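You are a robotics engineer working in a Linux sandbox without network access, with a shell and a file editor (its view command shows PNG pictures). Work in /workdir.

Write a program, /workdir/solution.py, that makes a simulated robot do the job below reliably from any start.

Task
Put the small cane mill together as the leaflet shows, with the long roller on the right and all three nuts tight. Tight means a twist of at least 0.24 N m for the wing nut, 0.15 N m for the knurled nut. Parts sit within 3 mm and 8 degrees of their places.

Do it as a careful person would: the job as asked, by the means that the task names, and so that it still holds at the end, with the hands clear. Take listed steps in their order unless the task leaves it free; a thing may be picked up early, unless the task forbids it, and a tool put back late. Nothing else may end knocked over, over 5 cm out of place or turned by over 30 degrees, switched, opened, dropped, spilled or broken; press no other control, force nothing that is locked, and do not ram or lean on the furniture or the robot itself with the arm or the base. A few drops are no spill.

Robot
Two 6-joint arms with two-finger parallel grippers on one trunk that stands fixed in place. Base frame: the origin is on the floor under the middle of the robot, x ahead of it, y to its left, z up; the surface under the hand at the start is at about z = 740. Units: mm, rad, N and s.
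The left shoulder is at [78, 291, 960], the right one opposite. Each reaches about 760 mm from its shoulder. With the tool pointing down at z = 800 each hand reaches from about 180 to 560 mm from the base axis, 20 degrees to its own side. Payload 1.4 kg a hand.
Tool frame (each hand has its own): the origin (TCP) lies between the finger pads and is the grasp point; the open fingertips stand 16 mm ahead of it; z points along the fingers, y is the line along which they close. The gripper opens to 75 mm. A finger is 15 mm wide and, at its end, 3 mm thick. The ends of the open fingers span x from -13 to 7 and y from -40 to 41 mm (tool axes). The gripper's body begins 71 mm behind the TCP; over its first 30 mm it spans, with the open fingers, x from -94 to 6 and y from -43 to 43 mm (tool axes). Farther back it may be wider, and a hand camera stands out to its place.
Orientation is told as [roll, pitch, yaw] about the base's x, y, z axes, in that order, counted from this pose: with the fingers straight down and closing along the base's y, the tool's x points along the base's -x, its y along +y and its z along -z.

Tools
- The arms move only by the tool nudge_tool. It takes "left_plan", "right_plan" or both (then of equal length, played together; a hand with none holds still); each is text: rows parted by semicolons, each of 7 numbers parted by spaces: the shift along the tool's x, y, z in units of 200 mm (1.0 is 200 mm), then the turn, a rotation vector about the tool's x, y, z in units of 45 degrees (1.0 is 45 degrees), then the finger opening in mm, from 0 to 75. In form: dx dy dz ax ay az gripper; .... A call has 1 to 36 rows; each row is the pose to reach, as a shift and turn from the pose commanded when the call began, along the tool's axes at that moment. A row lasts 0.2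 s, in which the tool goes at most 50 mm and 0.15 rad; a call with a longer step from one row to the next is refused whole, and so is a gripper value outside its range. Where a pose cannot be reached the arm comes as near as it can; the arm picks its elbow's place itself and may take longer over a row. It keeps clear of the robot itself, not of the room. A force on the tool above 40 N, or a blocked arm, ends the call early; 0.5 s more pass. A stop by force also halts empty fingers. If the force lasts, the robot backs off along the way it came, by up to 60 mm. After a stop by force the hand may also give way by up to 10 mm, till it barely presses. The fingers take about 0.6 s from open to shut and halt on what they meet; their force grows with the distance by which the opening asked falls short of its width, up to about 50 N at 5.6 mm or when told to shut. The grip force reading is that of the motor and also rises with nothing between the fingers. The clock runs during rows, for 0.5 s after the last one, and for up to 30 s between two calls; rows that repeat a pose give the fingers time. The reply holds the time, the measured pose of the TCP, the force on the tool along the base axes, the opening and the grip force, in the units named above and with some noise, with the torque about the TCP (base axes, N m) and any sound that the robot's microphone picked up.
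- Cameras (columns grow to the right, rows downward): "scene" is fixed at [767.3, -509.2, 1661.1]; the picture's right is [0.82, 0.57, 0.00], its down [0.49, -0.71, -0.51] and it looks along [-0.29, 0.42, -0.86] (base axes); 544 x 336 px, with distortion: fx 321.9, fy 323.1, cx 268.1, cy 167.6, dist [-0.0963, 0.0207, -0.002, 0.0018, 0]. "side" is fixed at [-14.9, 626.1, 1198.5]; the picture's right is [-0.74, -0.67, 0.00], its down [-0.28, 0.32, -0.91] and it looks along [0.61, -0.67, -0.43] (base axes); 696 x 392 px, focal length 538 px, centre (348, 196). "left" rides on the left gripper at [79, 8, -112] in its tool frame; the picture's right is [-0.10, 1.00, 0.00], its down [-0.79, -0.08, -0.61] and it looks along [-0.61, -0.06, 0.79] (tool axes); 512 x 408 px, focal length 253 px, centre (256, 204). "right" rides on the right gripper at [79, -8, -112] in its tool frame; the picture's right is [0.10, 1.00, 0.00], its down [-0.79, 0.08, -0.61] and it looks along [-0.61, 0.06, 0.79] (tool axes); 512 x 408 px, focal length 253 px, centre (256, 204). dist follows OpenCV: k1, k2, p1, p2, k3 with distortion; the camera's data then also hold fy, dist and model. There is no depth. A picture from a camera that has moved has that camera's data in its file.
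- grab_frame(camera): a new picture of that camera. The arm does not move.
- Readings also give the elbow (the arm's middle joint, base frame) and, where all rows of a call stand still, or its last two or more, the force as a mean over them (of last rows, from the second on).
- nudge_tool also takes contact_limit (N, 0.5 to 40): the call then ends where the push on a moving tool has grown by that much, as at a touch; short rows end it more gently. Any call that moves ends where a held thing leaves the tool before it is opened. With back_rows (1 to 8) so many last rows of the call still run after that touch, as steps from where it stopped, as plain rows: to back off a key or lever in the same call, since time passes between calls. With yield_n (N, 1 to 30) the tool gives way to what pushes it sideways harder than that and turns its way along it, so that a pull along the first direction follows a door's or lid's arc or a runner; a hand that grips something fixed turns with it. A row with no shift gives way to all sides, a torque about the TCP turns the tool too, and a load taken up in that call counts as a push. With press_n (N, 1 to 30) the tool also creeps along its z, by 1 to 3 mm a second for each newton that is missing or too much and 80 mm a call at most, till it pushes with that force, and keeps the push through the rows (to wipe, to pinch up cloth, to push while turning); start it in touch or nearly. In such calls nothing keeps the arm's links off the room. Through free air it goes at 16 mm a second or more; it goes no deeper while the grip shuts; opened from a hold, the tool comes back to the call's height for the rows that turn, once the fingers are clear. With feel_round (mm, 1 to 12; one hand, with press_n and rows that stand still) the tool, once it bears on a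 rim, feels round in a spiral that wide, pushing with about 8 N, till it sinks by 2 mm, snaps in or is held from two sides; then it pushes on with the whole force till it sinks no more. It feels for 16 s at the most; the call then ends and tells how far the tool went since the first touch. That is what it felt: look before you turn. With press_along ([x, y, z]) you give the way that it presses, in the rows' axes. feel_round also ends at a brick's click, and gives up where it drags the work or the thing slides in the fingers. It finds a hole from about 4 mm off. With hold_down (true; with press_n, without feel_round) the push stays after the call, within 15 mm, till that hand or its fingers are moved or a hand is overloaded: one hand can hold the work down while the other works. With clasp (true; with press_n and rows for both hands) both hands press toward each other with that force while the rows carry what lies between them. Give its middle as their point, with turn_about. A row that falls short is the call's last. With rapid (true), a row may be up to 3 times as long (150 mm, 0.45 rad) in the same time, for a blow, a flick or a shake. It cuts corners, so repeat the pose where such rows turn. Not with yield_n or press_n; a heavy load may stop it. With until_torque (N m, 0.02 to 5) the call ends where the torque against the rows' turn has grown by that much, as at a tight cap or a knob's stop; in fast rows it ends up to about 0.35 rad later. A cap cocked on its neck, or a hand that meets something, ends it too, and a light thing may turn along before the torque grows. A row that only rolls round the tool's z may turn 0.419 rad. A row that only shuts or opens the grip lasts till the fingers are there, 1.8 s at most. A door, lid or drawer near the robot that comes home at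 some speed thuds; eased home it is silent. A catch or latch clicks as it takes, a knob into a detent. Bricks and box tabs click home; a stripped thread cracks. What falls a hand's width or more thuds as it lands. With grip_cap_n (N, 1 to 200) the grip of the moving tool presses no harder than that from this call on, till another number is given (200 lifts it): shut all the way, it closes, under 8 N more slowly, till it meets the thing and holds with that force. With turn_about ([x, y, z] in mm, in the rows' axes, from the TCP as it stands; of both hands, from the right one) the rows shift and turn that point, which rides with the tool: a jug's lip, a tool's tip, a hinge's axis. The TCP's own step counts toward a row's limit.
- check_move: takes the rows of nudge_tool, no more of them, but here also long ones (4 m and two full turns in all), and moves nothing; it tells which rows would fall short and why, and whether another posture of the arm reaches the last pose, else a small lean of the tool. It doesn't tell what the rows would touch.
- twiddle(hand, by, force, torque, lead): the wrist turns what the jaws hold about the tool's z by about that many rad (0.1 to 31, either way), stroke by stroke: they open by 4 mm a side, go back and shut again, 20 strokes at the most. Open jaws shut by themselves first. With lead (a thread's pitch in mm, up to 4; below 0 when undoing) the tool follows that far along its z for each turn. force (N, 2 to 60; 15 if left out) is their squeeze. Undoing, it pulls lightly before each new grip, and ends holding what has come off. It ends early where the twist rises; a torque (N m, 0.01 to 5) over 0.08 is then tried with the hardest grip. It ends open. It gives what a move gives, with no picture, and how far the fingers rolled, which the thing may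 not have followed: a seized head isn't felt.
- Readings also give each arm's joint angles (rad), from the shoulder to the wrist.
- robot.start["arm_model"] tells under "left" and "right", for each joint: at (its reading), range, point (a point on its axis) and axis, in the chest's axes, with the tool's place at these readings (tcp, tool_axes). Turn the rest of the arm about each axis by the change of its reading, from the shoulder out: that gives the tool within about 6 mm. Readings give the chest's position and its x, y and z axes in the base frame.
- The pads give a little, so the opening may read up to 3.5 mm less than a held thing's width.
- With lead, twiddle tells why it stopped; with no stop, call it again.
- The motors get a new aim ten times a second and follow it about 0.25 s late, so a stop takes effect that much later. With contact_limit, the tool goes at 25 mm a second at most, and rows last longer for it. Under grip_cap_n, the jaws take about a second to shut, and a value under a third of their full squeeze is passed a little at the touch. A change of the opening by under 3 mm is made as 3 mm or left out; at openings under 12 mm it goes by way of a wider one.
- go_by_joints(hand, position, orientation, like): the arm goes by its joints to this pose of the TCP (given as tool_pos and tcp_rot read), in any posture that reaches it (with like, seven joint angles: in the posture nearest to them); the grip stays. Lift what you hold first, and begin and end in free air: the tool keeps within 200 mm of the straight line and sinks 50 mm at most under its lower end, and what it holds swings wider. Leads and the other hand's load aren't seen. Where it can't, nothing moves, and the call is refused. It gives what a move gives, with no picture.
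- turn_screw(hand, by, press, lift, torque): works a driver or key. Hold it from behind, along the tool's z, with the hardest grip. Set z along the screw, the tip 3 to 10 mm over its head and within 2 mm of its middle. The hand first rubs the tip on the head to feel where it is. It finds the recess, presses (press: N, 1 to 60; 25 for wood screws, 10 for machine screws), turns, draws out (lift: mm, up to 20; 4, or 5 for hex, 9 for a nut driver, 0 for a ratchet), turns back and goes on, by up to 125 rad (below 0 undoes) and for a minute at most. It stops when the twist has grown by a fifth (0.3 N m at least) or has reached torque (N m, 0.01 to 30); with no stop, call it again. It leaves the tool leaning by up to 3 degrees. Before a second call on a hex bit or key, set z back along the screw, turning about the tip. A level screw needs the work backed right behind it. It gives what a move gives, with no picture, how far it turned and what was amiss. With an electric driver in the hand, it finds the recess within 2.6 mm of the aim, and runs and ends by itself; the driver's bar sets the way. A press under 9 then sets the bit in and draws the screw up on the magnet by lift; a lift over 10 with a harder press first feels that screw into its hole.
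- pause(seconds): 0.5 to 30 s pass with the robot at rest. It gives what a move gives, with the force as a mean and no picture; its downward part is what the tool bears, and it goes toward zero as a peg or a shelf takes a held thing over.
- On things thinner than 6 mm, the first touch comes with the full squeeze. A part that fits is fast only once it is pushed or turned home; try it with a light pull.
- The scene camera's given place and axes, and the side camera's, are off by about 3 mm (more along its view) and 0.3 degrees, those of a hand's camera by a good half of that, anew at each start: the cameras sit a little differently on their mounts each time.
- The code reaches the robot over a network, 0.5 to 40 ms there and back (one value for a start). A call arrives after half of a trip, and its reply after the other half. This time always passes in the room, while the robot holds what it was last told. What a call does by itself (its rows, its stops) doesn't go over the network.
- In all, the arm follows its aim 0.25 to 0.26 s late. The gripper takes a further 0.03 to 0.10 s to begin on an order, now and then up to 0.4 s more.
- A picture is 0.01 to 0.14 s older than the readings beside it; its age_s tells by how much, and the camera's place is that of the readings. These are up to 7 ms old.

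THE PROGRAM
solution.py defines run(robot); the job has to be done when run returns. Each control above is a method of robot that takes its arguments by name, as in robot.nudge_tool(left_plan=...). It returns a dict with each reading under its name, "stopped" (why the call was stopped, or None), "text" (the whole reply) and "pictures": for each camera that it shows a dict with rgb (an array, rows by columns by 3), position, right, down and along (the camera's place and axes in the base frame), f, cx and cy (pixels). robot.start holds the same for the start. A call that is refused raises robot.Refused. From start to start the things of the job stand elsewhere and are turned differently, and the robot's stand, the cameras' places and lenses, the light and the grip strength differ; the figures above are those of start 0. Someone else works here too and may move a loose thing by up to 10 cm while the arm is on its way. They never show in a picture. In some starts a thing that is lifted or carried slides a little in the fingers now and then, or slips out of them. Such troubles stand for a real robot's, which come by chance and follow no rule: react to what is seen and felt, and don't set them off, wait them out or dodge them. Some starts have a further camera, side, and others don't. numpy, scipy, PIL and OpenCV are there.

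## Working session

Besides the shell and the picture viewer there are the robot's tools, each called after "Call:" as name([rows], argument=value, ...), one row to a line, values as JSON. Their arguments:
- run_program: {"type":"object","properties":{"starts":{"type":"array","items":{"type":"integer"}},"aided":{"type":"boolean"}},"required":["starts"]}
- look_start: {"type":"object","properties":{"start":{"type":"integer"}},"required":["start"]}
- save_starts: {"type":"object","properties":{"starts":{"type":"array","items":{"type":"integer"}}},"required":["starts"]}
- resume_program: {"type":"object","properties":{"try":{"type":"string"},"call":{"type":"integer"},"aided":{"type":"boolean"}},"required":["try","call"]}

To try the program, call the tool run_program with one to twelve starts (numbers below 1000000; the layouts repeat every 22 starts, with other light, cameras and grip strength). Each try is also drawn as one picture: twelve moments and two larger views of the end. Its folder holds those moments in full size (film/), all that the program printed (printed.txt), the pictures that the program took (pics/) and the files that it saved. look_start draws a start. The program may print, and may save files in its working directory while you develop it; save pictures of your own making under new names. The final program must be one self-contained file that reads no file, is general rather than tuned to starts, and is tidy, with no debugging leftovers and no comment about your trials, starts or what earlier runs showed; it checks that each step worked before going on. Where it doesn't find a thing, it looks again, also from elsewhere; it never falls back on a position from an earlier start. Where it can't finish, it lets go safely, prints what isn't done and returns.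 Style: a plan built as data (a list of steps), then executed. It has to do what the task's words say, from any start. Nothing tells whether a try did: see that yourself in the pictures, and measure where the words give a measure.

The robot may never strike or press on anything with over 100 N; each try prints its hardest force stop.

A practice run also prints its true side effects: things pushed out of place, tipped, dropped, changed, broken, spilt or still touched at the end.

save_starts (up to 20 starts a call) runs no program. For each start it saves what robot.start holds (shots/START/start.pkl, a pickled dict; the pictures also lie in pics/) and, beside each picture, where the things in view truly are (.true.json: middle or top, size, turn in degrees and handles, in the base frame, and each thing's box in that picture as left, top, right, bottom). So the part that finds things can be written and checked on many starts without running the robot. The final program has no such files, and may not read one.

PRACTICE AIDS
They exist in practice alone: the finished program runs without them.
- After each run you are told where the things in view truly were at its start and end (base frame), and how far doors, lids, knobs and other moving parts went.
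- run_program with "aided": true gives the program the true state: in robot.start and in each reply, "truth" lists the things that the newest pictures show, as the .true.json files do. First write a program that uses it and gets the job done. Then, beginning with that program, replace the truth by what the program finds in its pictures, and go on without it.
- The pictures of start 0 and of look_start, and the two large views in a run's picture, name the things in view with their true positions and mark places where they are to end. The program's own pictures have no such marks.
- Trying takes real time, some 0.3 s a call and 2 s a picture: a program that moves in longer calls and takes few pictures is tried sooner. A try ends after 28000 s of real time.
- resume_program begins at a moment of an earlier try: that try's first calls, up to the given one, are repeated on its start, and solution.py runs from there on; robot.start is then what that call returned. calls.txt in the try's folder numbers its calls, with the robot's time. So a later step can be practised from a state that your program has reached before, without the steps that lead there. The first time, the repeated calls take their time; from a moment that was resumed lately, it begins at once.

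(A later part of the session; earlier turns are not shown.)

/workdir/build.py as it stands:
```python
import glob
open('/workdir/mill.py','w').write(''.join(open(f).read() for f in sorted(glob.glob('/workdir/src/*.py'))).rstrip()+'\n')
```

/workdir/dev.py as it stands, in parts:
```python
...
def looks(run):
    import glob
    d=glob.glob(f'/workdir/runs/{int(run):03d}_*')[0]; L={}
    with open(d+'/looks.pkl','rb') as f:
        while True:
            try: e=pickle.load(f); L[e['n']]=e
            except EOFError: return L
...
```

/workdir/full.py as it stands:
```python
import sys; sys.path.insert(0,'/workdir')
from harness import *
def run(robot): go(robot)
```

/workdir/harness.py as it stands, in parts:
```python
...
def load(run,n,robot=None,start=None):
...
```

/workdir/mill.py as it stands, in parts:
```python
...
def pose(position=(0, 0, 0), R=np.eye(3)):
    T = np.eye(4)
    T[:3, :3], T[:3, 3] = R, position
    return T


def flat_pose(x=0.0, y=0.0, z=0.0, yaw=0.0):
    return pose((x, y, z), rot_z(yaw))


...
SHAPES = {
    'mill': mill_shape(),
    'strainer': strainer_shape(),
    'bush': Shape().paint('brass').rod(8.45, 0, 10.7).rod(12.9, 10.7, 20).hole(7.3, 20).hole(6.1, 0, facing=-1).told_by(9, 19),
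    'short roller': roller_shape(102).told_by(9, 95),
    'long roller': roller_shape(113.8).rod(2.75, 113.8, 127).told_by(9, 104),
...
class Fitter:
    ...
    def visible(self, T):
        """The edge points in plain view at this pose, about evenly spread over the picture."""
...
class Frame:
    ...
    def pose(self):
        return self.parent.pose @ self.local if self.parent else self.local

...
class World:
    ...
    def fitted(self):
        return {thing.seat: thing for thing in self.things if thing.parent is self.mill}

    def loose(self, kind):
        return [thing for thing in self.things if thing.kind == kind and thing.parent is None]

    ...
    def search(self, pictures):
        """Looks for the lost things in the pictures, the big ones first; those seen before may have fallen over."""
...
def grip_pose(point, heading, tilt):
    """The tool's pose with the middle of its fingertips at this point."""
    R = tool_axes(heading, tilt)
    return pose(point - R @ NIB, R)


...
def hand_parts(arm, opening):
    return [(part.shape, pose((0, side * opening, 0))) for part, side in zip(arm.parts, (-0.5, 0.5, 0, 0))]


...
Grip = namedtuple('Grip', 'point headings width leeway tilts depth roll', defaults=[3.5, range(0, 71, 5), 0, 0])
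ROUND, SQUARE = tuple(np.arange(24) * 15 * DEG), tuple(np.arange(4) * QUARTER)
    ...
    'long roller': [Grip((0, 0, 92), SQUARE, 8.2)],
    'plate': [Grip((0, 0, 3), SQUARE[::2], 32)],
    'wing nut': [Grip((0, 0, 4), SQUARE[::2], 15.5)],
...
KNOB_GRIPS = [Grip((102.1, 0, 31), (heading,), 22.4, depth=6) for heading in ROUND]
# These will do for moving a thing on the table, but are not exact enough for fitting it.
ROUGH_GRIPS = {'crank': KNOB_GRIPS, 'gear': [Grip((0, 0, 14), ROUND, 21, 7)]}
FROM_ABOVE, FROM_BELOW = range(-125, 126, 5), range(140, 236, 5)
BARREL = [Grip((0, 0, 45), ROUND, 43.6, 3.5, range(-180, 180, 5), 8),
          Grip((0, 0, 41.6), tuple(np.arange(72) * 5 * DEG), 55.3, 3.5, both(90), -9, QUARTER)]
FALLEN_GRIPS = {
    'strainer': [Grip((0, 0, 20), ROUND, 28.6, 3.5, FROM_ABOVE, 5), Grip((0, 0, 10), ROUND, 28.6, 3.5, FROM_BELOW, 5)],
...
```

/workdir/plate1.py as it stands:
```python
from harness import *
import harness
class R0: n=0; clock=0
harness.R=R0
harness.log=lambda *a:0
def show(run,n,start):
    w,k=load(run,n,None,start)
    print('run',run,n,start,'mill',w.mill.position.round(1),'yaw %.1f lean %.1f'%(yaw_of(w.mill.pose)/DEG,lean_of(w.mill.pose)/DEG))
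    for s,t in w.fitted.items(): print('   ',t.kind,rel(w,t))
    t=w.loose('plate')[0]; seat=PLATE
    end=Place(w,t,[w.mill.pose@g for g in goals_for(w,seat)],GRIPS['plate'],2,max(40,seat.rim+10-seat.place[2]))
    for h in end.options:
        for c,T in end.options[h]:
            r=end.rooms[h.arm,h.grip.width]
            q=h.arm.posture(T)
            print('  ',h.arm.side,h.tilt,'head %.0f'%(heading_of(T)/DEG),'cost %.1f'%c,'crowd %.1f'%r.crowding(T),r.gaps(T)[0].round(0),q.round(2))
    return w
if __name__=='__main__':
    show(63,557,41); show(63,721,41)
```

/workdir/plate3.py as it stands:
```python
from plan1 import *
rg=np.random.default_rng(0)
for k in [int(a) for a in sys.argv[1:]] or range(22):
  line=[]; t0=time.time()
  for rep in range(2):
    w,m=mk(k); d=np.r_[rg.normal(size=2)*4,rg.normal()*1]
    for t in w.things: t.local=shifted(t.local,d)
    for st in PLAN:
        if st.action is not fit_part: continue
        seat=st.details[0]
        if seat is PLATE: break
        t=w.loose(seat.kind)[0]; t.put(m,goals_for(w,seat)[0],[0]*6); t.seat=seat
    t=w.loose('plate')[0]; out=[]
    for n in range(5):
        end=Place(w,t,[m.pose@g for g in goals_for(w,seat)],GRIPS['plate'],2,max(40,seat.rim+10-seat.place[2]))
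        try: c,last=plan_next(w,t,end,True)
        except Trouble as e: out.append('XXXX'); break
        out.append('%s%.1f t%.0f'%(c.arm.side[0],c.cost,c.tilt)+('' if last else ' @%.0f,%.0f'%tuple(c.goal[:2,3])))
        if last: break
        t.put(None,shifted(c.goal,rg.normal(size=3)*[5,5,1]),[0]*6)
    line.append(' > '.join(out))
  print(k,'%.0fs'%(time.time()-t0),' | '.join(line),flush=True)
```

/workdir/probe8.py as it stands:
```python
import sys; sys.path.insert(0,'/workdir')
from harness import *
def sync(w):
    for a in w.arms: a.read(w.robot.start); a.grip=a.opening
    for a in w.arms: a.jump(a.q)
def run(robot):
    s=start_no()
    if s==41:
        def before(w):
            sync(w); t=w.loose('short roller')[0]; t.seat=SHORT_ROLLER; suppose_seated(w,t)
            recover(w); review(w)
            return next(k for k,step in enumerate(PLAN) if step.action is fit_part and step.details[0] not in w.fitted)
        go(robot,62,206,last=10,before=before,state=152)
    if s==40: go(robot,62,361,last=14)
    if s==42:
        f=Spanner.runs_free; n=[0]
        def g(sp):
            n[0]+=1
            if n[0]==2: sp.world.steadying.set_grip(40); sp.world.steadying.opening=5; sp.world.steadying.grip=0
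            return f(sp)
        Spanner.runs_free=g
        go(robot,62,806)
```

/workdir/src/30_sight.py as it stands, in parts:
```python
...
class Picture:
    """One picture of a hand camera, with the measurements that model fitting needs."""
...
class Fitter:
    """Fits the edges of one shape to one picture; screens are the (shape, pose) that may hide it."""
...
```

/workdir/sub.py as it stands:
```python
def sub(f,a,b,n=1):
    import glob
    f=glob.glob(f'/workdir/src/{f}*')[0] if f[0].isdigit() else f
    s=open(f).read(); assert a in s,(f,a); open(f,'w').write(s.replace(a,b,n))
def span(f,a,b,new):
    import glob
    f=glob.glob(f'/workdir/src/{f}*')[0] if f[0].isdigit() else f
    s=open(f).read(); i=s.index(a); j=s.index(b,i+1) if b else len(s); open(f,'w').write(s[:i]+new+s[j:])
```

View /workdir/v/a.png

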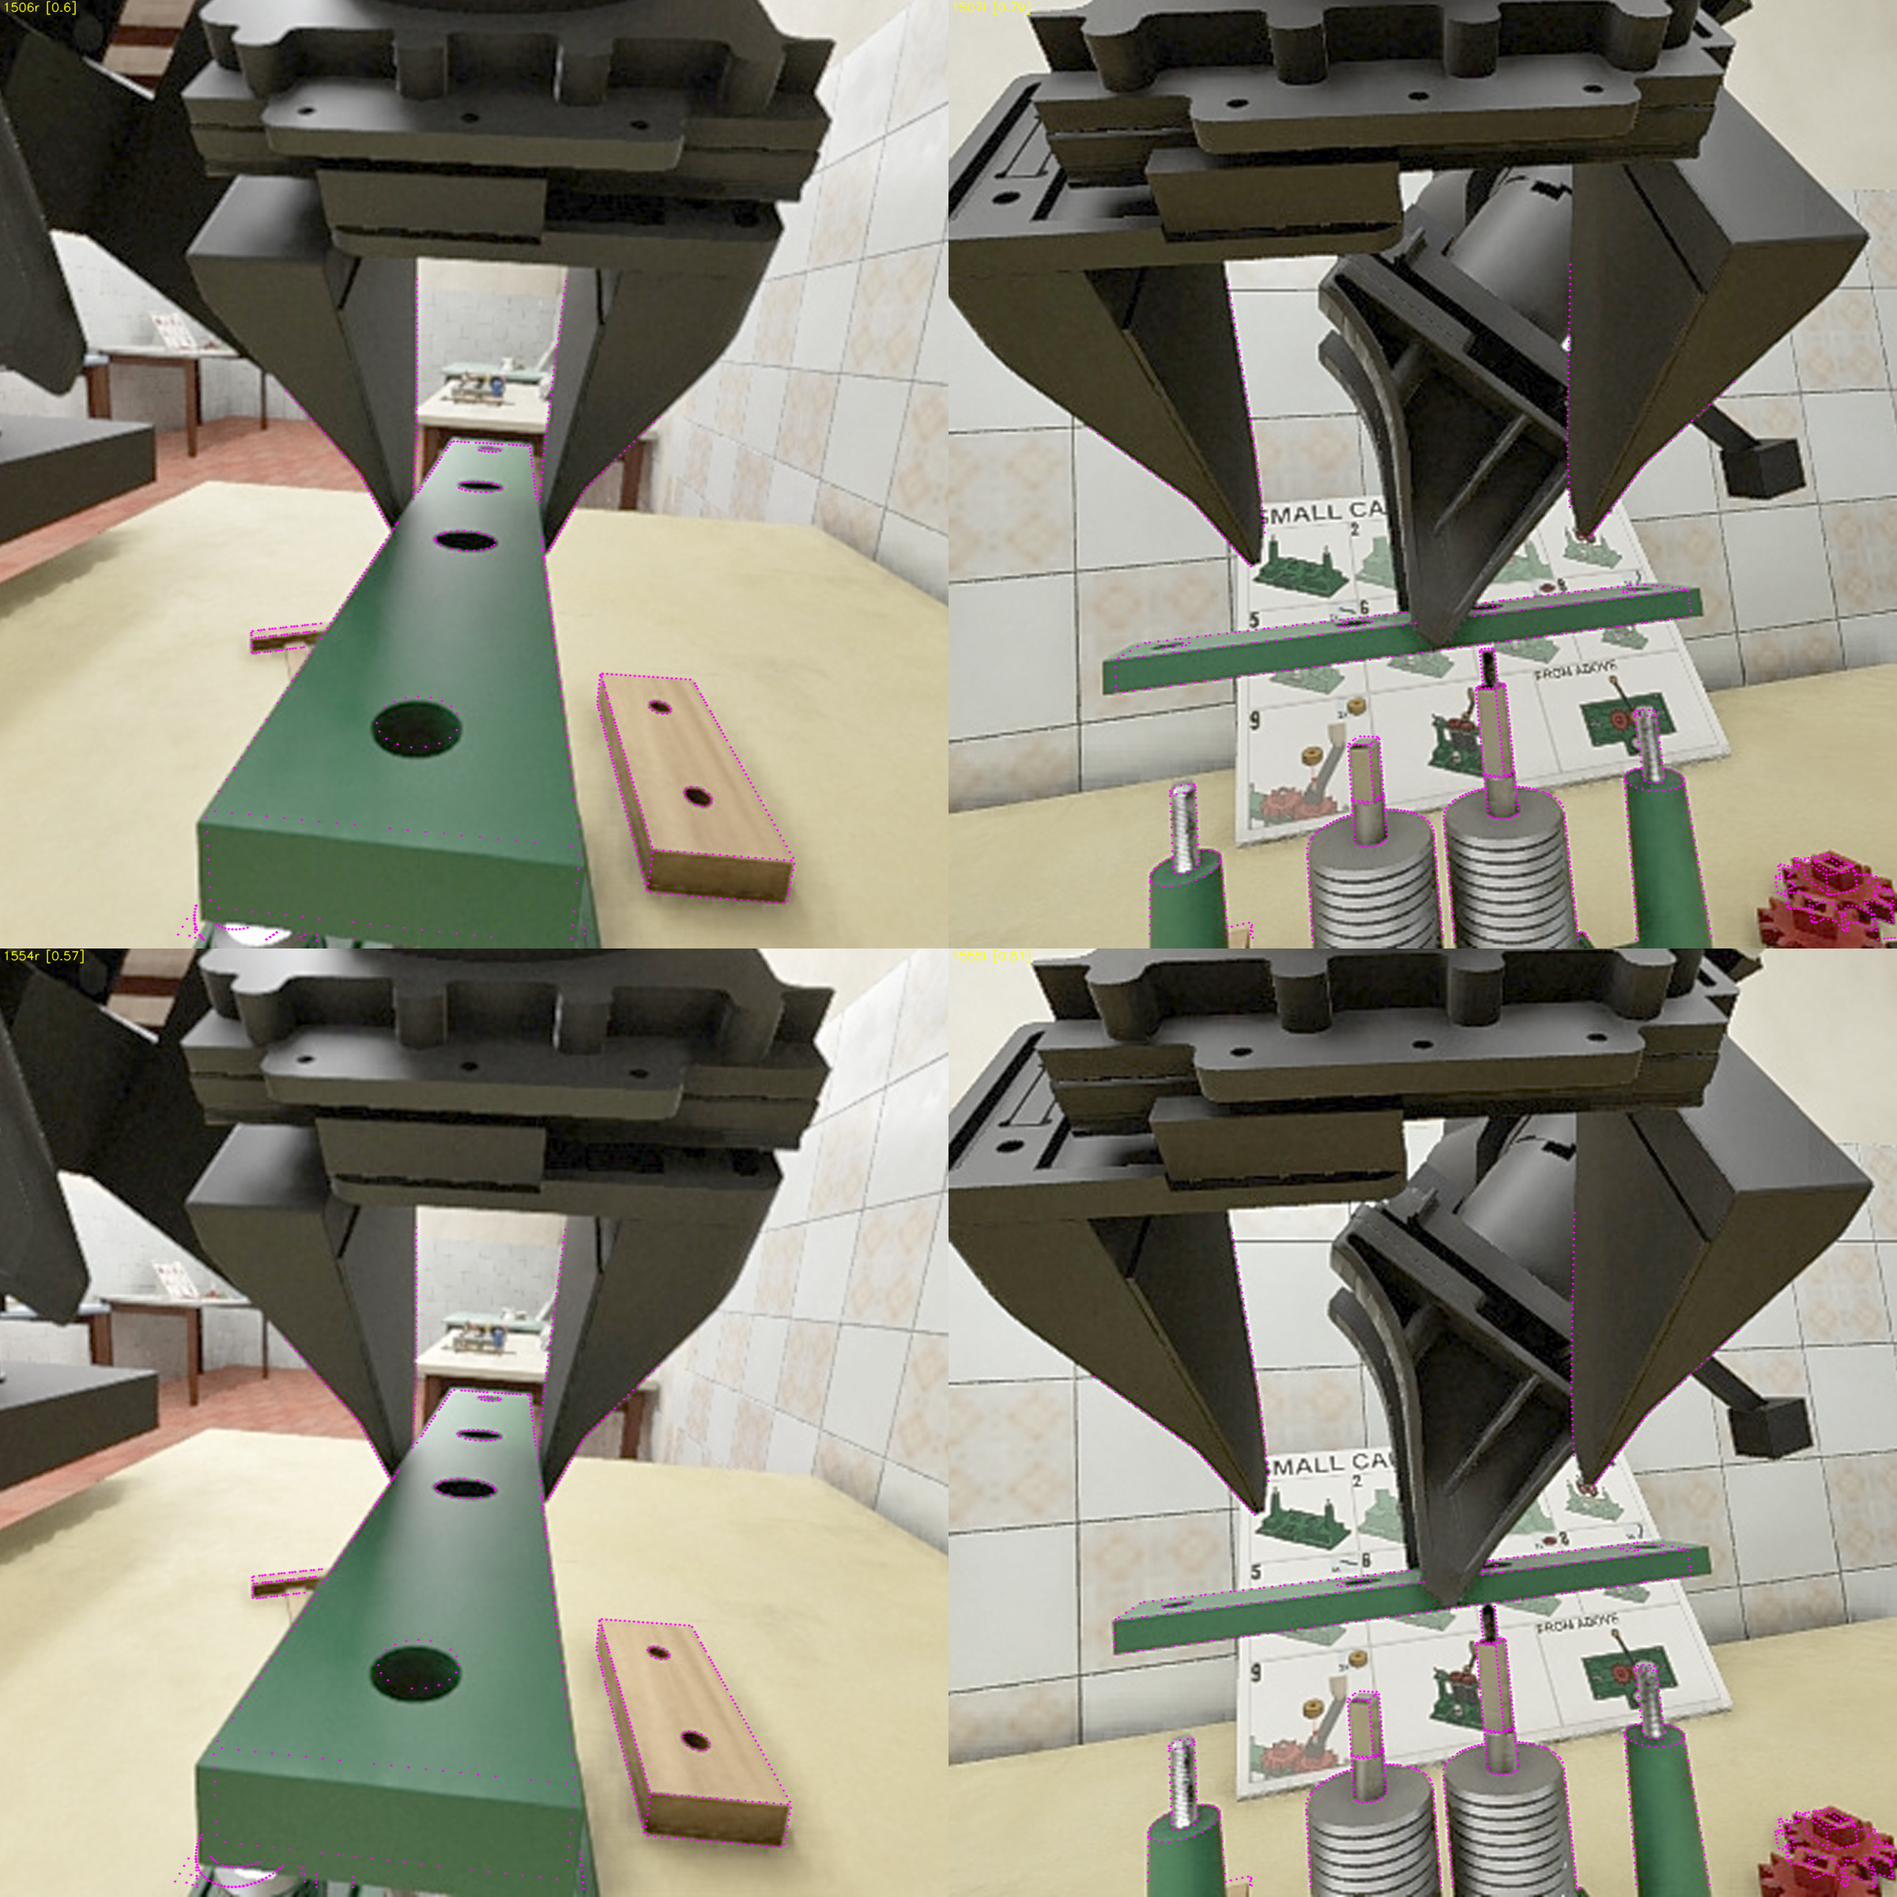

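```bash
cd /workdir && cat src/30_sight.py | sed -n 95,207p; cat > plate4.py <<'EOF'
from dev import *
L={}
with open('runs/063_start41/looks.pkl','rb') as f:
    while True:
        try: e=pickle.load(f); L[e['n']]=e if 1480<e['n']<1580 else None
        except EOFError: break
class C: pass
for n in (1488,1493,1507,1514,1540,1555):
    e=L[n]; c=C(); c.pose=e['cam']; p=Picture(dict(rgb=cv2.imdecode(e['png'],1)[:,:,::-1],**e['lens']),c)
    T=[b for a,b in e['things'] if a=='plate'][0]
    f=Fitter(p,SHAPES['plate'],[(SHAPES[a],b) for a,b in e['things']+e['hands'] if b is not T])
    out=[]
    for s in (1,2,3,4,6):
        fit=f.fit(T,np.diag(np.square([s]*3+[.008]*3))); out.append('%s %.2f'%((fit.pose-T)[:3,3].round(1),fit.share))
    print(n,*out,sep=' | ')
EOF
python3 plate4.py
```

```text
        """The offset along each normal to the likeliest edge, and how clear that edge is."""
        offsets = np.arange(-reach - 1, reach + 1.01, 0.5)
        line = 0
        for step in (-1, 0, 1):
            spots = (pixels + step * normals[:, ::-1] * [1, -1])[:, None] + offsets[:, None] * normals[:, None]
            line = line + cv2.remap(self.tones, spots.astype(np.float32), None, cv2.INTER_CUBIC,
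                                    borderMode=cv2.BORDER_REPLICATE) / 3
        slope, offsets = np.linalg.norm(line[:, 2:] - line[:, :-2], axis=2), offsets[2:-2]
        trio = slope[:, :-2], slope[:, 1:-1], slope[:, 2:]
        score = ((trio[1] > trio[0]) & (trio[1] >= trio[2])) * np.sqrt(trio[1]) * np.exp(-(offsets / reach) ** 2)
        rows, best = np.arange(len(pixels)), score.argmax(1)
        a, b, c = (part[rows, best] for part in trio)
        peak = score[rows, best] > 0
        found = offsets[best] + peak * 0.25 * (c - a) / np.maximum(2 * b - a - c, 1e-6)
        tensor = cv2.remap(self.tensor, np.float32(pixels + found[:, None] * normals)[None], None, cv2.INTER_LINEAR)[0]
        straight = (tensor * normals[:, [0, 0, 1]] * normals[:, [0, 1, 1]]).sum(1) / (tensor[:, 0] + tensor[:, 2] + 1e-3)
        return found, peak * np.minimum(straight / 0.9, 1) ** 3 * b ** 4 / (b ** 4 + self.faint ** 4)


Fit = namedtuple('Fit', 'pose spread share telltale count')


class Fitter:
    """Fits the edges of one shape to one picture; screens are the (shape, pose) that may hide it."""

    MOST = 260
    SIZE_ERROR = 0.4

    def __init__(self, picture, shape, screens):
        self.picture, self.shape, self.screens = picture, shape, screens
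        self.random = np.random.default_rng(0)

    def unhidden(self, T, points):
        """The indices of those of the shape's points that nothing hides."""
        keep = np.flatnonzero(~self.shape.hides(points, apply(inverse(T), self.picture.eye)))
        for shape, S in self.screens:
            back = inverse(S)
            keep = keep[~shape.hides(apply(back @ T, points[keep]), apply(back, self.picture.eye), 0.8)]
        return keep

    def greenness(self, T):
        """How much of the shape's place in the picture has the mill's colour."""
        skin = self.shape.skin
        pixels, seen = self.picture.project(apply(T, skin[self.unhidden(T, skin)]))
        column, row = pixels[self.picture.holds(pixels, seen)].astype(int).T
        red, green, _ = self.picture.rgb[row, column].T
        return (red + 4.0 < 0.75 * green).sum() / max(1, len(red))

    def visible(self, T):
        """The edge points in plain view at this pose, about evenly spread over the picture."""
        picture, eye = self.picture, apply(inverse(T), self.picture.eye)
        points, tangents = self.shape.edges(eye)
        pixels, seen = picture.project(apply(T, points))
        stride = self.shape.spacing * picture.focal / np.maximum(seen[:, 2], 1)
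        stride *= np.linalg.norm(np.cross(tangents, unit(points - eye)), axis=1)
        weight = np.cumsum(np.minimum(stride / 1.5, 1) * picture.holds(pixels, seen))
        keep = np.flatnonzero(np.diff(np.floor(weight * min(1, 3 * self.MOST / weight.max(initial=1))), prepend=0))
        keep = keep[self.unhidden(T, points[keep])]
        keep = keep[np.linspace(0, len(keep) - 1, min(len(keep), self.MOST)).astype(int)]
        return points[keep], tangents[keep]

    def linearise(self, T, points, tangents):
        """Pixels, edge normals, and how the pixels move with a small change of the pose."""
        pixels, flow = self.picture.flow(apply(T, points))
        flow = flow @ T[:3, :3]
        normals = unit(np.einsum('nij,nj->ni', flow, tangents))[:, ::-1] * [1, -1]
        return pixels, normals, np.concatenate([flow, np.cross(points[:, None], flow)], 2)

    def fit(self, guess, spread, widest=np.inf):
        """The likeliest pose near the guess, whose error has this covariance; None if too little shows.

        The search keeps within about the widest number of pixels.
        """
        root, z = np.linalg.cholesky(spread), np.zeros(6)

        def at(z):
            change = root @ z
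            return guess @ pose(change[:3], rot(change[3:]))

        edges = self.visible(guess)
        for slack, sweep in ((4, widest), (2, 5), (1, 2)):
            if len(edges[0]) < 25:
                return None
            pixels, normals, motion = self.linearise(at(z), *(part[::2] for part in edges))
            motion = motion @ root
            power, ways = np.linalg.eigh(np.einsum('nij,nik->jk', motion, motion) / len(motion))
            if power[-1] > (0.5 * slack) ** 2:
                draws = self.random.normal(size=(int(min(4000, 300 + 400 * power[-1] / slack ** 2)), 6))
                draws[0] = 0
                draws = draws / np.sqrt(1 / 1.4 ** 2 + np.maximum(power, 0) / sweep ** 2) @ ways.T
                moved = pixels + (draws @ motion.reshape(-1, 6).T).reshape(len(draws), -1, 2)
                score = self.picture.agreement(moved, normals, slack) - 0.003 * ((z + draws) ** 2).sum(1)
                z = z + draws[score.argmax()]
                edges = self.visible(at(z))
        if len(edges[0]) < 25:
            return None
        for reach in (3, 2, 2):
            pixels, normals, motion = self.linearise(at(z), *edges)
            offsets, clear = self.picture.nearest_edges(pixels, normals, reach)
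            rows = np.einsum('ni,nij->nj', normals, motion)
            swell = ((edges[0] - self.shape.centre) * rows[:, :3]).sum(1) * self.SIZE_ERROR / self.shape.radius
            rows, step = np.c_[rows @ root, swell], np.zeros(7)
            for scale in (reach / 2, reach / 3, reach / 4, reach / 4):
                weights = clear / (1 + ((offsets - rows @ step) / scale) ** 2) * 4 / (1 + len(rows) / 80)
                information = np.eye(7) + rows.T @ (rows * weights[:, None])
                step = np.linalg.solve(information, rows.T @ (weights * offsets) - np.r_[z, 0])
            z = z + step[:6]
        matches = clear * np.exp(-((offsets - rows @ step) / 0.8) ** 2)
        telling = (np.hypot(*edges[0].T[:2]) < self.shape.telltale[0]) & (edges[0][:, 2] > self.shape.telltale[1])
        return Fit(at(z), root @ np.linalg.inv(information)[:6, :6] @ root.T, matches.mean() - 0.002 * z @ z,
                   (matches[telling].sum() + 1) / (telling.sum() + 3), len(rows))


1488 | [-0.4  0.3  0.1] 0.79 | [-0.9  0.2  0.2] 0.80 | [-1.8 -0.1  0.3] 0.79 | [-2.4 -0.2  0.4] 0.79 | [-4.4 -0.9  0.7] 0.80
1493 | [-0.5 -0.2  0.1] 0.81 | [-1.9  3.2  0.3] 0.83 | [-3.2  3.   0.5] 0.85 | [-4.7  2.6  0.8] 0.83 | [-5.   2.6  0.8] 0.83
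1507 | [-0.4  0.1  0.1] 0.80 | [-1.   3.1  0.1] 0.81 | [-2.6  1.3  0.4] 0.81 | [-3.1  2.5  0.5] 0.81 | [-3.1  2.5  0.5] 0.82
1514 | [-0.3  0.4  0. ] 0.78 | [-1.1  2.1  0.1] 0.80 | [-1.4  2.2  0.1] 0.80 | [-0.9  2.4  0.1] 0.78 | [-1.9  2.1  0.2] 0.79
1540 | [-0.3  0.3  0.1] 0.80 | [-1.   1.9  0.1] 0.81 | [-1.5  1.8  0.2] 0.81 | [-1.9  1.7  0.3] 0.83 | [-1.5  1.9  0.2] 0.79
1555 | [-0.2 -0.   0. ] 0.83 | [-0.7 -0.1  0.1] 0.82 | [-2.  -0.6  0.3] 0.83 | [-3.6 -1.1  0.6] 0.84 | [-8.1 -2.6  1.3] 0.84
```

```bash
cd /workdir && cat > plate5.py <<'EOF'
from plate1 import *
w,k=load(63,557,None,41)
e=None
with open('runs/063_start41/looks.pkl','rb') as f: e=pickle.load(f)
class C: pass
t=w.loose('plate')[0]
for arm,head in((w.right,90),(w.left,-90)):
  for tilt in (35,40,45,50,55,60):
    out=[]
    for z in (200,184,178):
        P=w.mill.pose@flat_pose(0,0,z,QUARTER); T=P@grip_pose((0,0,3),(head-90)*DEG,tilt*DEG)
        c=C(); c.pose=T@arm.camera.local; p=Picture(dict(rgb=cv2.imdecode(e['png'],1)[:,:,::-1],**e['lens']),c)
        scr=[(t.shape,P)]+[(s,T@l) for s,l in hand_parts(arm,32)[:3]]+[(x.shape,x.pose) for x in w.fitted.values()]
        out.append(len(Fitter(p,w.mill.shape,scr).visible(w.mill.pose)[0]))
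    print(arm.side,tilt,out)
EOF
python3 plate5.py; for f in runs/05[0-9]_start*/log.txt runs/06[0-2]_start*/log.txt; do awk -v f=$f '/TAKE plate/{t=$0; on=1; n=0; m=""} on&&/look . plate/&&/yaw (8|9)[0-9] /{ if (n++<8) m=m" "$4 $(NF>0?0:0)~/xx/ }  /=====/{on=0}' $f; done; python3 - <<'EOF'
import pickle,numpy as np
M=pickle.load(open('/workdir/mills.pkl','rb'))
print([M[k][:2,3].round().tolist() for k in range(22)])
EOF
```

```text
right 35 [0, 31, 47]
right 40 [0, 2, 5]
right 45 [46, 58, 60]
right 50 [19, 47, 64]
right 55 [35, 17, 29]
right 60 [24, 16, 24]
left 35 [0, 12, 15]
left 40 [0, 0, 1]
left 45 [7, 24, 27]
left 50 [14, 36, 48]
left 55 [16, 20, 17]
left 60 [14, 13, 19]
[[531.0, -53.0], [536.0, -50.0], [532.0, -54.0], [530.0, -47.0], [533.0, -52.0], [539.0, -46.0], [535.0, -141.0], [537.0, -58.0], [536.0, -49.0], [537.0, -45.0], [529.0, -56.0], [543.0, -39.0], [534.0, -57.0], [532.0, -47.0], [528.0, -57.0], [537.0, -59.0], [538.0, -41.0], [527.0, -51.0], [531.0, -57.0], [510.0, -13.0], [526.0, -44.0], [534.0, -55.0]]
```

```bash
cd /workdir && cat > dips.py <<'EOF'
import glob,re,sys,collections
res=collections.defaultdict(list)
for f in sorted(glob.glob('runs/0[5-9][0-9]_start*/log.txt')):
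    if f<'runs/'+sys.argv[1]: continue
    cur=None
    for l in open(f):
        m=re.search(r'TAKE (.*?) (left|right) cost (\S+).* tilt (\d+)',l)
        if m or '=====' in l or 'TROUBLE' in l:
            if cur and cur['mill']: res[cur['kind']].append(cur)
            cur=None
        if m:
            g=re.search(r'goal \[\s*(\S+)\s+(\S+)\s+(\S+?)\s*\]',l)
            cur=dict(kind=m[1],side=m[2][0],tilt=m[4],dips=0,wig=0,f=f[5:-8],mill=g and float(g[3])>770,own=[],eases=0)
        elif cur:
            if ' dip ' in l: cur['dips']+=1
            if ' ease ' in l: cur['eases']+=1
            m=re.search(r'look (.) .* mill (\S+) ',l)
            if m and m[1]==cur['side'] and not cur['dips']: cur['own']=m[2]
for k,v in res.items():
    print(k,len(v),'multi',[(c['f'],c['side'],c['tilt'],c['dips'],c['own']) for c in v if c['dips']>1],'blind',sum(c['own']=='0.00' for c in v))
print([(c['f'],c['side'],c['tilt'],c['dips'],c['own']) for c in res['plate']])
EOF
python3 dips.py 051
```

```text
strainer 16 multi [] blind 2
bush 37 multi [] blind 3
short roller 16 multi [] blind 2
long roller 15 multi [] blind 2
plate 17 multi [('062_start41', 'l', '55', 2, '0.30'), ('063_start41', 'r', '40', 4, '0.00'), ('063_start41', 'r', '40', 4, '0.00')] blind 5
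wing nut 31 multi [] blind 1
gear 29 multi [('062_start41', 'r', '35', 2, '0.62')] blind 5
crank 15 multi [('051_start13', 'r', '35', 2, '0.48')] blind 1
knurled nut 10 multi [] blind 0
[('051_start10', 'r', '50', 1, '0.61'), ('051_start12', 'r', '45', 1, '0.61'), ('051_start13', 'r', '50', 1, '0.62'), ('053_start14', 'r', '45', 0, '0.67'), ('053_start14', 'r', '50', 1, '0.49'), ('053_start15', 'l', '55', 1, '0.00'), ('053_start17', 'l', '55', 1, '0.00'), ('055_start1', 'r', '50', 0, '0.48'), ('055_start2', 'l', '55', 0, '0.35'), ('055_start4', 'r', '50', 0, '0.47'), ('055_start6', 'r', '45', 0, '0.57'), ('062_start40', 'r', '50', 1, '0.58'), ('062_start41', 'l', '55', 2, '0.30'), ('062_start42', 'l', '55', 1, '0.00'), ('062_start43', 'r', '45', 1, '0.60'), ('063_start41', 'r', '40', 4, '0.00'), ('063_start41', 'r', '40', 4, '0.00')]
```

```bash
cd /workdir && python3 - <<'EOF'
from sub import *
sub('75',"'plate': [Grip((0, 0, 3), SQUARE[::2], 32)],","'plate': [Grip((0, 0, 3), SQUARE[::2], 32, tilts=range(45, 71, 5))],")
sub('75',"ROUGH_GRIPS = {'crank': KNOB_GRIPS, 'gear': [Grip((0, 0, 14), ROUND, 21, 7)]}","""ROUGH_GRIPS = {
    'plate': [Grip((0, 0, 3), SQUARE[::2], 32)],
    'gear': [Grip((0, 0, 14), ROUND, 21, 7)],
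    'crank': KNOB_GRIPS,
}""")
EOF
python3 build.py; python3 plate3.py 6 7 14 19 9; cat src/90_nuts.py
```

```text
6 0s l0.1 t20 @340,60 > r5.5 t45 | l0.1 t20 @340,60 > r6.6 t45
7 0s r6.2 t45 | r7.7 t45
14 0s l0.1 t20 @440,180 > r4.0 t45 | l0.1 t20 @440,180 > r4.1 t45
19 0s l0.1 t20 @340,0 > r2.3 t45 | l0.1 t20 @340,0 > r2.4 t45
9 1s l9.4 t55 | l7.4 t55
# -------------------------------------------------------------------------------------- nuts

PITCH = 1.25
FREE, SNUG = 0.3, 0.42
CRANK_PLAY = [0.5, 0.5, 0.5, 0.02, 0.06, 0.12]


class Spanner:
    """Turns a nut with the fingers, stroke by stroke."""

    def __init__(self, world, seat):
        self.world, self.seat, self.nut, self.gape = world, seat, world.fitted[seat], NUT_GAPE[seat.kind]
        arms = [arm for arm in world.arms if arm is not world.steadying]
        self.arm, self.first, self.last, self.tilt = plan_sweep(world, seat, arms)
        self.start, self.firm = self.first, True

    def hold(self, heading, rise=0):
        return shifted(nut_hold(self.world, self.seat, heading, self.tilt), rise * UP)

    def look(self):
        self.world.belief.loosen(self.nut.slot, [0.1, 0.1, 0.6, 0.003, 0.003, 0])
        confirm(self.world, self.arm, self.nut, False)

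    def come(self):
        """Brings the open fingers over the nut."""
        park(self.world, self.arm.partner)
        travel(self.world, self.arm, self.hold(self.first, 42), self.gape)
        self.look()
        self.choose_start(True)
        self.arm.glide(self.hold(self.start, 18))

    def choose_start(self, square):
        """Where asked to, the fingers meet a wing nut squarely: at its hub or, less firmly, at the tips of its wings."""
        self.start, self.firm = self.first, True
        if square and self.nut.kind == 'wing nut':
            hub = self.first + 8 * DEG - (self.first + 14 * DEG - yaw_of(self.nut.pose)) % np.pi
            self.firm = hub > self.last + 25 * DEG
            self.start = min(self.first, hub if self.firm else hub + 102 * DEG)

    def back(self, snug=False):
        """Opens the fingers and turns them back round the nut; they would glance off a snug nut's wings if askew."""
        arm, heading = self.arm, heading_of(self.arm.pose)
        arm.release(self.gape)
        if snug:
            self.look()
        self.choose_start(snug)
        headings = np.linspace(heading, self.start, int(abs(self.start - heading) / 0.13) + 2)
        arm.follow([arm.posture(self.hold(each, 8)) for each in headings])

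    def take(self, look):
        """Shuts the fingers on the nut, at the beginning of a stroke."""
        for tolerance in (3, 3, 3.5, 4, 4, 4.5, 5):
            self.arm.ease(self.hold(self.start))
            if look:
                self.look()
            if np.linalg.norm(self.arm.position - self.hold(self.start)[:3, 3]) < tolerance:
                self.arm.send([self.arm.aim] * 2, 0)
                if self.arm.opening > 10:
                    return
                self.arm.set_grip(self.gape)
                look = True
        raise Trouble(f'the fingers miss the {self.nut.kind}')

    def turn(self, start, angles, **options):
        """Turns the nut from one angle to another, counted from this pose of the tool; tells whether it was stopped."""
        if self.world.steadying and self.world.steadying.opening < KNOB_GRIPS[0].width - 5:
            raise Trouble('the crank has slipped out of the fingers')
        before, centre = heading_of(self.arm.pose), apply(self.world.mill.pose, self.seat.place)
        steps = np.linspace(*angles, int(abs(angles[1] - angles[0]) / 0.13) + 2)
        stop = self.arm.drag([swung(start, centre, angle) for angle in steps], 2.5, **options)
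        turned = wrap(heading_of(self.arm.pose) - before)
        self.nut.local = self.nut.local @ flat_pose(z=PITCH * turned / (2 * np.pi), yaw=turned)
        return bool(stop)

    def runs_free(self):
        """One quick stroke; tells whether the nut still turned easily."""
        start = self.arm.pose
        return not self.turn(start, (0, self.last - heading_of(start)), until_torque=0.3) and self.arm.moment[2] < SNUG

    def draw_up(self, torque):
        """Turns on in small steps until the torque is reached or the stroke is over; returns the last torque felt.

        If the fingers begin to slide off, the nut counts as snug and no more.
        """
        start, width, felt = self.arm.pose, self.arm.opening, SNUG
        angles = np.arange(0, self.last - heading_of(start), -7 * DEG)
        for step in itertools.takewhile(lambda _: felt < torque, zip(angles, angles[1:])):
            if self.turn(start, step) or self.arm.opening < max(10, width - 1.5):
                return SNUG
            felt = self.arm.moment[2]
        return felt

    def leave(self):
        self.look()
        self.arm.lift(30)


def tighten(world, seat, torque):
    """Runs a nut down its thread and draws it up until the wrist reads this torque, and again in a new grip if that is firm."""
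    spanner, proofs = Spanner(world, seat), 0
    spanner.come()
    snug = world.on_mill(spanner.nut)[2, 3] < seat.tight + SEATED
    for stroke in range(int(70 / (spanner.first - spanner.last))):
        spanner.take(stroke % 5 == 0)
        if not snug and spanner.runs_free():
            proofs = 0
        else:
            felt = spanner.draw_up(torque)
            snug, proofs = felt > FREE or not snug, proofs + (felt >= torque)
        spanner.back(snug)
        if proofs > spanner.firm:
            break
    else:
        raise Trouble(f'the {seat.kind} does not get tight')
    spanner.leave()
    if world.on_mill(spanner.nut)[2, 3] > seat.tight + SEATED:
        raise Trouble(f'the {seat.kind} is stuck above its seat')


def hold_crank(world, seat, nut_seat):
    """One hand takes the crank by its knob and holds it level, out of the way of the hand that turns the nut."""
    crank, sweep = world.fitted[seat], plan_sweep(world, nut_seat, world.arms)
    place = place_of(world, crank, KNOB_GRIPS)
    place.options = {hold: options for hold, options in place.options.items() if hold.arm is not sweep.arm}
    for room, share in itertools.product(place.rooms.values(), (0.2, 0.5, 0.8)):
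        heading = sweep.first + share * (sweep.last - sweep.first)
        room.reserve(sweep.arm, NUT_GAPE[nut_seat.kind], nut_hold(world, nut_seat, heading, sweep.tilt))
    carry = plan_hold(place)
    world.belief.loosen(crank.slot, CRANK_PLAY)
    grasp(world, crank, carry)
    world.steadying = carry.arm
    world.admit(crank, world.mill, flat_pose(*seat.place[:2], seat.place[2] + 1, seat.yaw), [1, 1, 1, 0.03, 0.03, 0.03])
    carry.arm.glide(tool_on(crank, carry), 3)


def free_crank(world):
    arm, world.steadying = world.steadying, None
    arm.release(KNOB_GRIPS[0].width + GAPE)
    arm.lift(48)
    park(world, arm)


def clamp_crank(world, seat, nut_seat, torque):
    hold_crank(world, seat, nut_seat)
    tighten(world, nut_seat, torque)
    free_crank(world)


def turn_crank(world, seat, nut_seat, yaw):
    """Turns the crank to this yaw by its nut, clockwise only, so that the nut stays tight."""
    crank, spanner = world.fitted[seat], Spanner(world, nut_seat)
    spanner.come()
    for _ in range(4):
        world.belief.loosen(crank.slot, CRANK_PLAY)
        confirm(world, spanner.arm, crank)
        angle = wrap(yaw - yaw_of(world.on_mill(crank)))
        if angle > -4 * DEG:
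            break
        spanner.take(True)
        before = heading_of(spanner.arm.pose)
        spanner.turn(spanner.arm.pose, (0, max(angle, spanner.last - before)))
        crank.local = crank.local @ flat_pose(yaw=wrap(heading_of(spanner.arm.pose) - before))
        spanner.back()
    spanner.leave()
```

```bash
cd /workdir && cat solution.py
```

```text
import sys; sys.path.insert(0,'/workdir')
from probe8 import run
```

Call:
resume_program(try="062_start40", call=361)

```text
start 40: the program ran to its end; ended at 1350 s after 299 calls; force stops 0; side effects: none; picture: runs/064_start40/film.png
truly, at the start (base frame, mm): brass bush middle [540.0, 104.0, 750.0], turned -67.0 degrees; short roller middle [623.0, 198.0, 799.0], turned -78.0 degrees; mill gear middle [668.0, -198.0, 749.0], turned -66.0 degrees; brass bush middle [455.0, 203.0, 750.0], turned -99.0 degrees; long roller middle [639.0, 128.0, 811.0], turned -78.0 degrees; mill gear middle [673.0, -300.0, 749.0], turned -108.0 degrees; bridge plate middle [349.0, 103.0, 757.0], turned -72.0 degrees; mill crank middle [554.0, -306.0, 770.0], turned -106.0 degrees; drain strainer middle [477.0, 139.0, 755.0], turned -54.0 degrees; wing nut middle [385.0, -171.0, 750.0], turned -29.0 degrees; wing nut middle [359.0, -271.0, 750.0], turned -9.0 degrees; knurled nut middle [422.0, -259.0, 747.0], turned -86.0 degrees
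truly, at the end (base frame, mm): brass bush middle [535.0, -74.0, 791.0], turned -51.0 degrees; short roller middle [535.0, -25.0, 838.0], turned -120.0 degrees; mill gear middle [668.0, -198.0, 749.0], turned -66.0 degrees; brass bush middle [535.0, -25.0, 791.0], turned -61.0 degrees; long roller middle [535.0, -74.0, 851.0], turned -136.0 degrees; mill gear middle [673.0, -300.0, 749.0], turned -108.0 degrees; bridge plate middle [534.0, -50.0, 863.0], turned -90.0 degrees; mill crank middle [554.0, -306.0, 770.0], turned -106.0 degrees; drain strainer middle [476.0, -50.0, 795.0], turned -63.0 degrees; wing nut middle [535.0, 35.0, 879.0], turned -47.0 degrees; wing nut middle [535.0, -135.0, 879.0], turned 16.0 degrees; knurled nut middle [422.0, -259.0, 747.0], turned -86.0 degrees; cane mill leaflet middle [835.0, -18.0, 873.0], turned -95.0 degrees; bridge rest middle [349.0, 103.0, 746.0], turned -72.0 degrees; drilled block middle [628.0, 165.0, 751.0], turned -79.0 degrees
14 > 15 #660 1350s; 
real 619 s, waited 599, cpu 21
```

```bash
cd /workdir && ls runs | tail -4 && grep "TAKE\|TROUBLE\|found\|=====\|STOPPED\|REVISIT" runs/064_start40/log.txt | cut -c1-170; grep "drag\|look . wing\|=====" runs/064_start40/log.txt | cut -c1-130 | awk '/=====/{print;next}{a[NR]=$0; print}' | sed -n '1,200p' | grep -n "" | awk -F: '($1>28 && $1<62) || $1>100' | cut -d: -f2-
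```

```text
062_start42
062_start43
063_start41
064_start40
#361 0s ===== 12 tighten the left wing nut
#474 910s STOPPED stopped in row 13 (left hand): the torque grew by the amount asked; the commanded pose is now the measured one
#491 932s ===== 13 put the right wing nut on
#496 942s TAKE wing nut right cost 0.4 at [ 360. -276.  740.] head -9 tilt 30 goal [ 538. -141.  876.] lean 0>0 tilt 30 width 15.5
#532 999s ===== 14 tighten the right wing nut
#641 1326s STOPPED stopped in row 9 (right hand): the torque grew by the amount asked; the commanded pose is now the measured one
#478 914s drag l moved [0.7 0.4 0. ] turn -6 F [-14.8   2.7   1.8] M [ 0.39 -0.34  0.78] open 15.0
#480 916s look l wing nut uns OK 0.63/146 mill 0.60 [ -0.   85.3 129.3] lean 0.1 yaw 137 
#484 923s drag l moved [1.  1.4 1.3] turn -5 F [-11.8   5.1   1.1] M [-0.11 -0.01  0.44] open 14.0
#485 924s drag l moved [ 0.7  1.2 -0. ] turn -7 F [-13.3   4.5   1.7] M [-0.01 -0.03  0.39] open 14.2
#486 925s drag l moved [0.6 0.5 0.2] turn -5 F [-15.    3.    1.5] M [ 0.21 -0.22  0.85] open 14.4
#488 926s look l wing nut uns OK 0.66/142 mill 0.61 [  0.1  85.3 129.3] lean 0.0 yaw 133 
#490 928s look l wing nut uns OK 0.54/141 mill 0.64 [  0.1  85.3 129.4] lean 0.0 yaw 133 
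#491 932s ===== 13 put the right wing nut on
#496 942s look r wing nut uns OK 0.53/179 mill 0.43 [-176.8 -222.1   -0.2] lean 0.4 yaw 171 
#499 945s look r wing nut  OK 0.51/172 mill 0.33 [-176.9 -222.     0. ] lean 0.2 yaw 171 
#502 950s look r wing nut  OK 0.35/179 mill 0.41 [-176.6 -221.6   -0.4] lean 0.1 yaw 171 
#504 953s look r wing nut  OK 0.41/170 mill 0.35 [-176.7 -221.5   -0.4] lean 0.2 yaw 171 
#506 954s look r wing nut  OK 0.43/144 mill 0.38 [-176.7 -221.4   -0.4] lean 0.1 yaw 171 
#508 957s look r wing nut uns OK 0.45/150 mill 0.34 [-175.7 -219.9   37.3] lean 0.2 yaw 170 
#511 962s look r wing nut uns OK 0.47/155 mill 0.41 [ -0.4 -85.5 167.3] lean 0.1 yaw -140 
#515 972s look r wing nut  OK 0.47/152 mill 0.42 [  2.3 -84.2 154.2] lean 0.4 yaw -140 
#516 972s look l wing nut  OK 0.65/65 mill 0.60 [  1.8 -84.6 154.5] lean 0.5 yaw -140 
#520 981s look r wing nut  OK 0.41/159 mill 0.42 [  1.  -84.3 147.2] lean 0.1 yaw -140 
#521 981s look l wing nut  OK 0.62/67 mill 0.57 [  1.  -84.3 147.3] lean 0.3 yaw -140 
#523 985s drag r moved [ 0.3 -0.1  0.1] turn -0 F [ 6.2  1.4 10.9] M [-0.03  0.17  0.  ] open 15.0
#524 992s drag r moved [-0.1 -1.2 -7.8] turn -0 F [11.8  3.8  2.7] M [-0.03  0.1  -0.03] open 14.8
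#527 994s look r wing nut uns OK 0.44/159 mill 0.43 [ -0.5 -86.  136.6] lean 0.3 yaw -140 
#528 994s look l wing nut  OK 0.59/69 mill 0.73 [ -0.1 -85.7 136.5] lean 0.2 yaw -140 
#531 999s look r wing nut  OK 0.48/192 mill 0.43 [  0.2 -85.4 136.1] lean 0.7 yaw -140 
#532 999s look l wing nut  OK 0.62/125 mill 0.75 [ -0.1 -85.7 136.7] lean 0.3 yaw -140 
#532 999s ===== 14 tighten the right wing nut
#537 1009s look r wing nut uns OK 0.53/203 mill 0.44 [ -0.2 -85.8 136.8] lean 0.3 yaw -140 
#541 1021s look r wing nut uns OK 0.41/168 mill 0.41 [ -0.1 -86.  136.5] lean 0.6 yaw -142 
#543 1027s drag r moved [0.5 7.2 0.6] turn -75 F [-12.   -8.4  -0.6] M [-0.03  0.11  0.14] open 15.2
#549 1046s drag r moved [-2.7 10.   0.4] turn -119 F [-11.9  -8.8   0. ] M [ 0.15 -0.01  0.14] open 16.2
#555 1065s drag r moved [-2.   7.4  0.2] turn -120 F [-11.6  -8.5   0.3] M [ 0.27 -0.04  0.16] open 34.6
#560 1082s drag r moved [-2.7 10.3  0.3] turn -119 F [-11.7  -8.8   0. ] M [0.02 0.05 0.12] open 16.0
#565 1097s drag r moved [-3.1 10.   0.5] turn -120 F [-11.5  -9.2   0.5] M [0.13 0.05 0.17] open 15.6
```

Call:
resume_program(try="062_start42", call=806)

```text
start 42: the program ran to its end; ended at 2018 s after 200 calls; force stops 0; side effects: none; picture: runs/065_start42/film.png
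truly, at the start (base frame, mm): brass bush middle [433.0, 2.0, 750.0], turned -111.0 degrees; short roller middle [633.0, 212.0, 799.0], turned -70.0 degrees; mill gear middle [667.0, -105.0, 749.0], turned -56.0 degrees; brass bush middle [534.0, 183.0, 750.0], turned -101.0 degrees; long roller middle [657.0, 144.0, 811.0], turned -70.0 degrees; mill gear middle [636.0, -198.0, 749.0], turned -82.0 degrees; bridge plate middle [432.0, 222.0, 757.0], turned -75.0 degrees; mill crank middle [530.0, -252.0, 770.0], turned -84.0 degrees; drain strainer middle [558.0, 267.0, 755.0], turned -79.0 degrees; wing nut middle [403.0, -110.0, 750.0], turned -42.0 degrees; wing nut middle [362.0, -199.0, 750.0], turned 9.0 degrees; knurled nut middle [580.0, -306.0, 747.0], turned -121.0 degrees; bridge rest middle [432.0, 222.0, 746.0], turned -75.0 degrees; drilled block middle [645.0, 178.0, 751.0], turned -70.0 degrees
truly, at the end (base frame, mm): brass bush middle [534.0, -26.0, 791.0], turned -31.0 degrees; short roller middle [535.0, -26.0, 838.0], turned -107.0 degrees; mill gear middle [534.0, -74.0, 879.0], turned -73.0 degrees; brass bush middle [535.0, -74.0, 791.0], turned -131.0 degrees; long roller middle [535.0, -74.0, 851.0], turned -163.0 degrees; mill gear middle [536.0, -26.0, 880.0], turned -9.0 degrees; bridge plate middle [535.0, -50.0, 863.0], turned -90.0 degrees; mill crank middle [584.0, -60.0, 919.0], turned 17.0 degrees; drain strainer middle [476.0, -50.0, 795.0], turned -148.0 degrees; wing nut middle [535.0, 35.0, 879.0], turned -50.0 degrees; wing nut middle [535.0, -135.0, 879.0], turned -6.0 degrees; knurled nut middle [535.0, -74.0, 910.0], turned -107.0 degrees; bridge rest middle [432.0, 222.0, 746.0], turned -75.0 degrees
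  the crank has slipped out of the fingers
19 > 19 #840 1630s; 22 > 23 #1006 2018s; 
real 888 s, waited 877, cpu 13
```

```bash
cd /workdir && cp full.py solution.py && cp mill.py old/mill066.py && cp -r src old/src066
```

```text
(no output)
```

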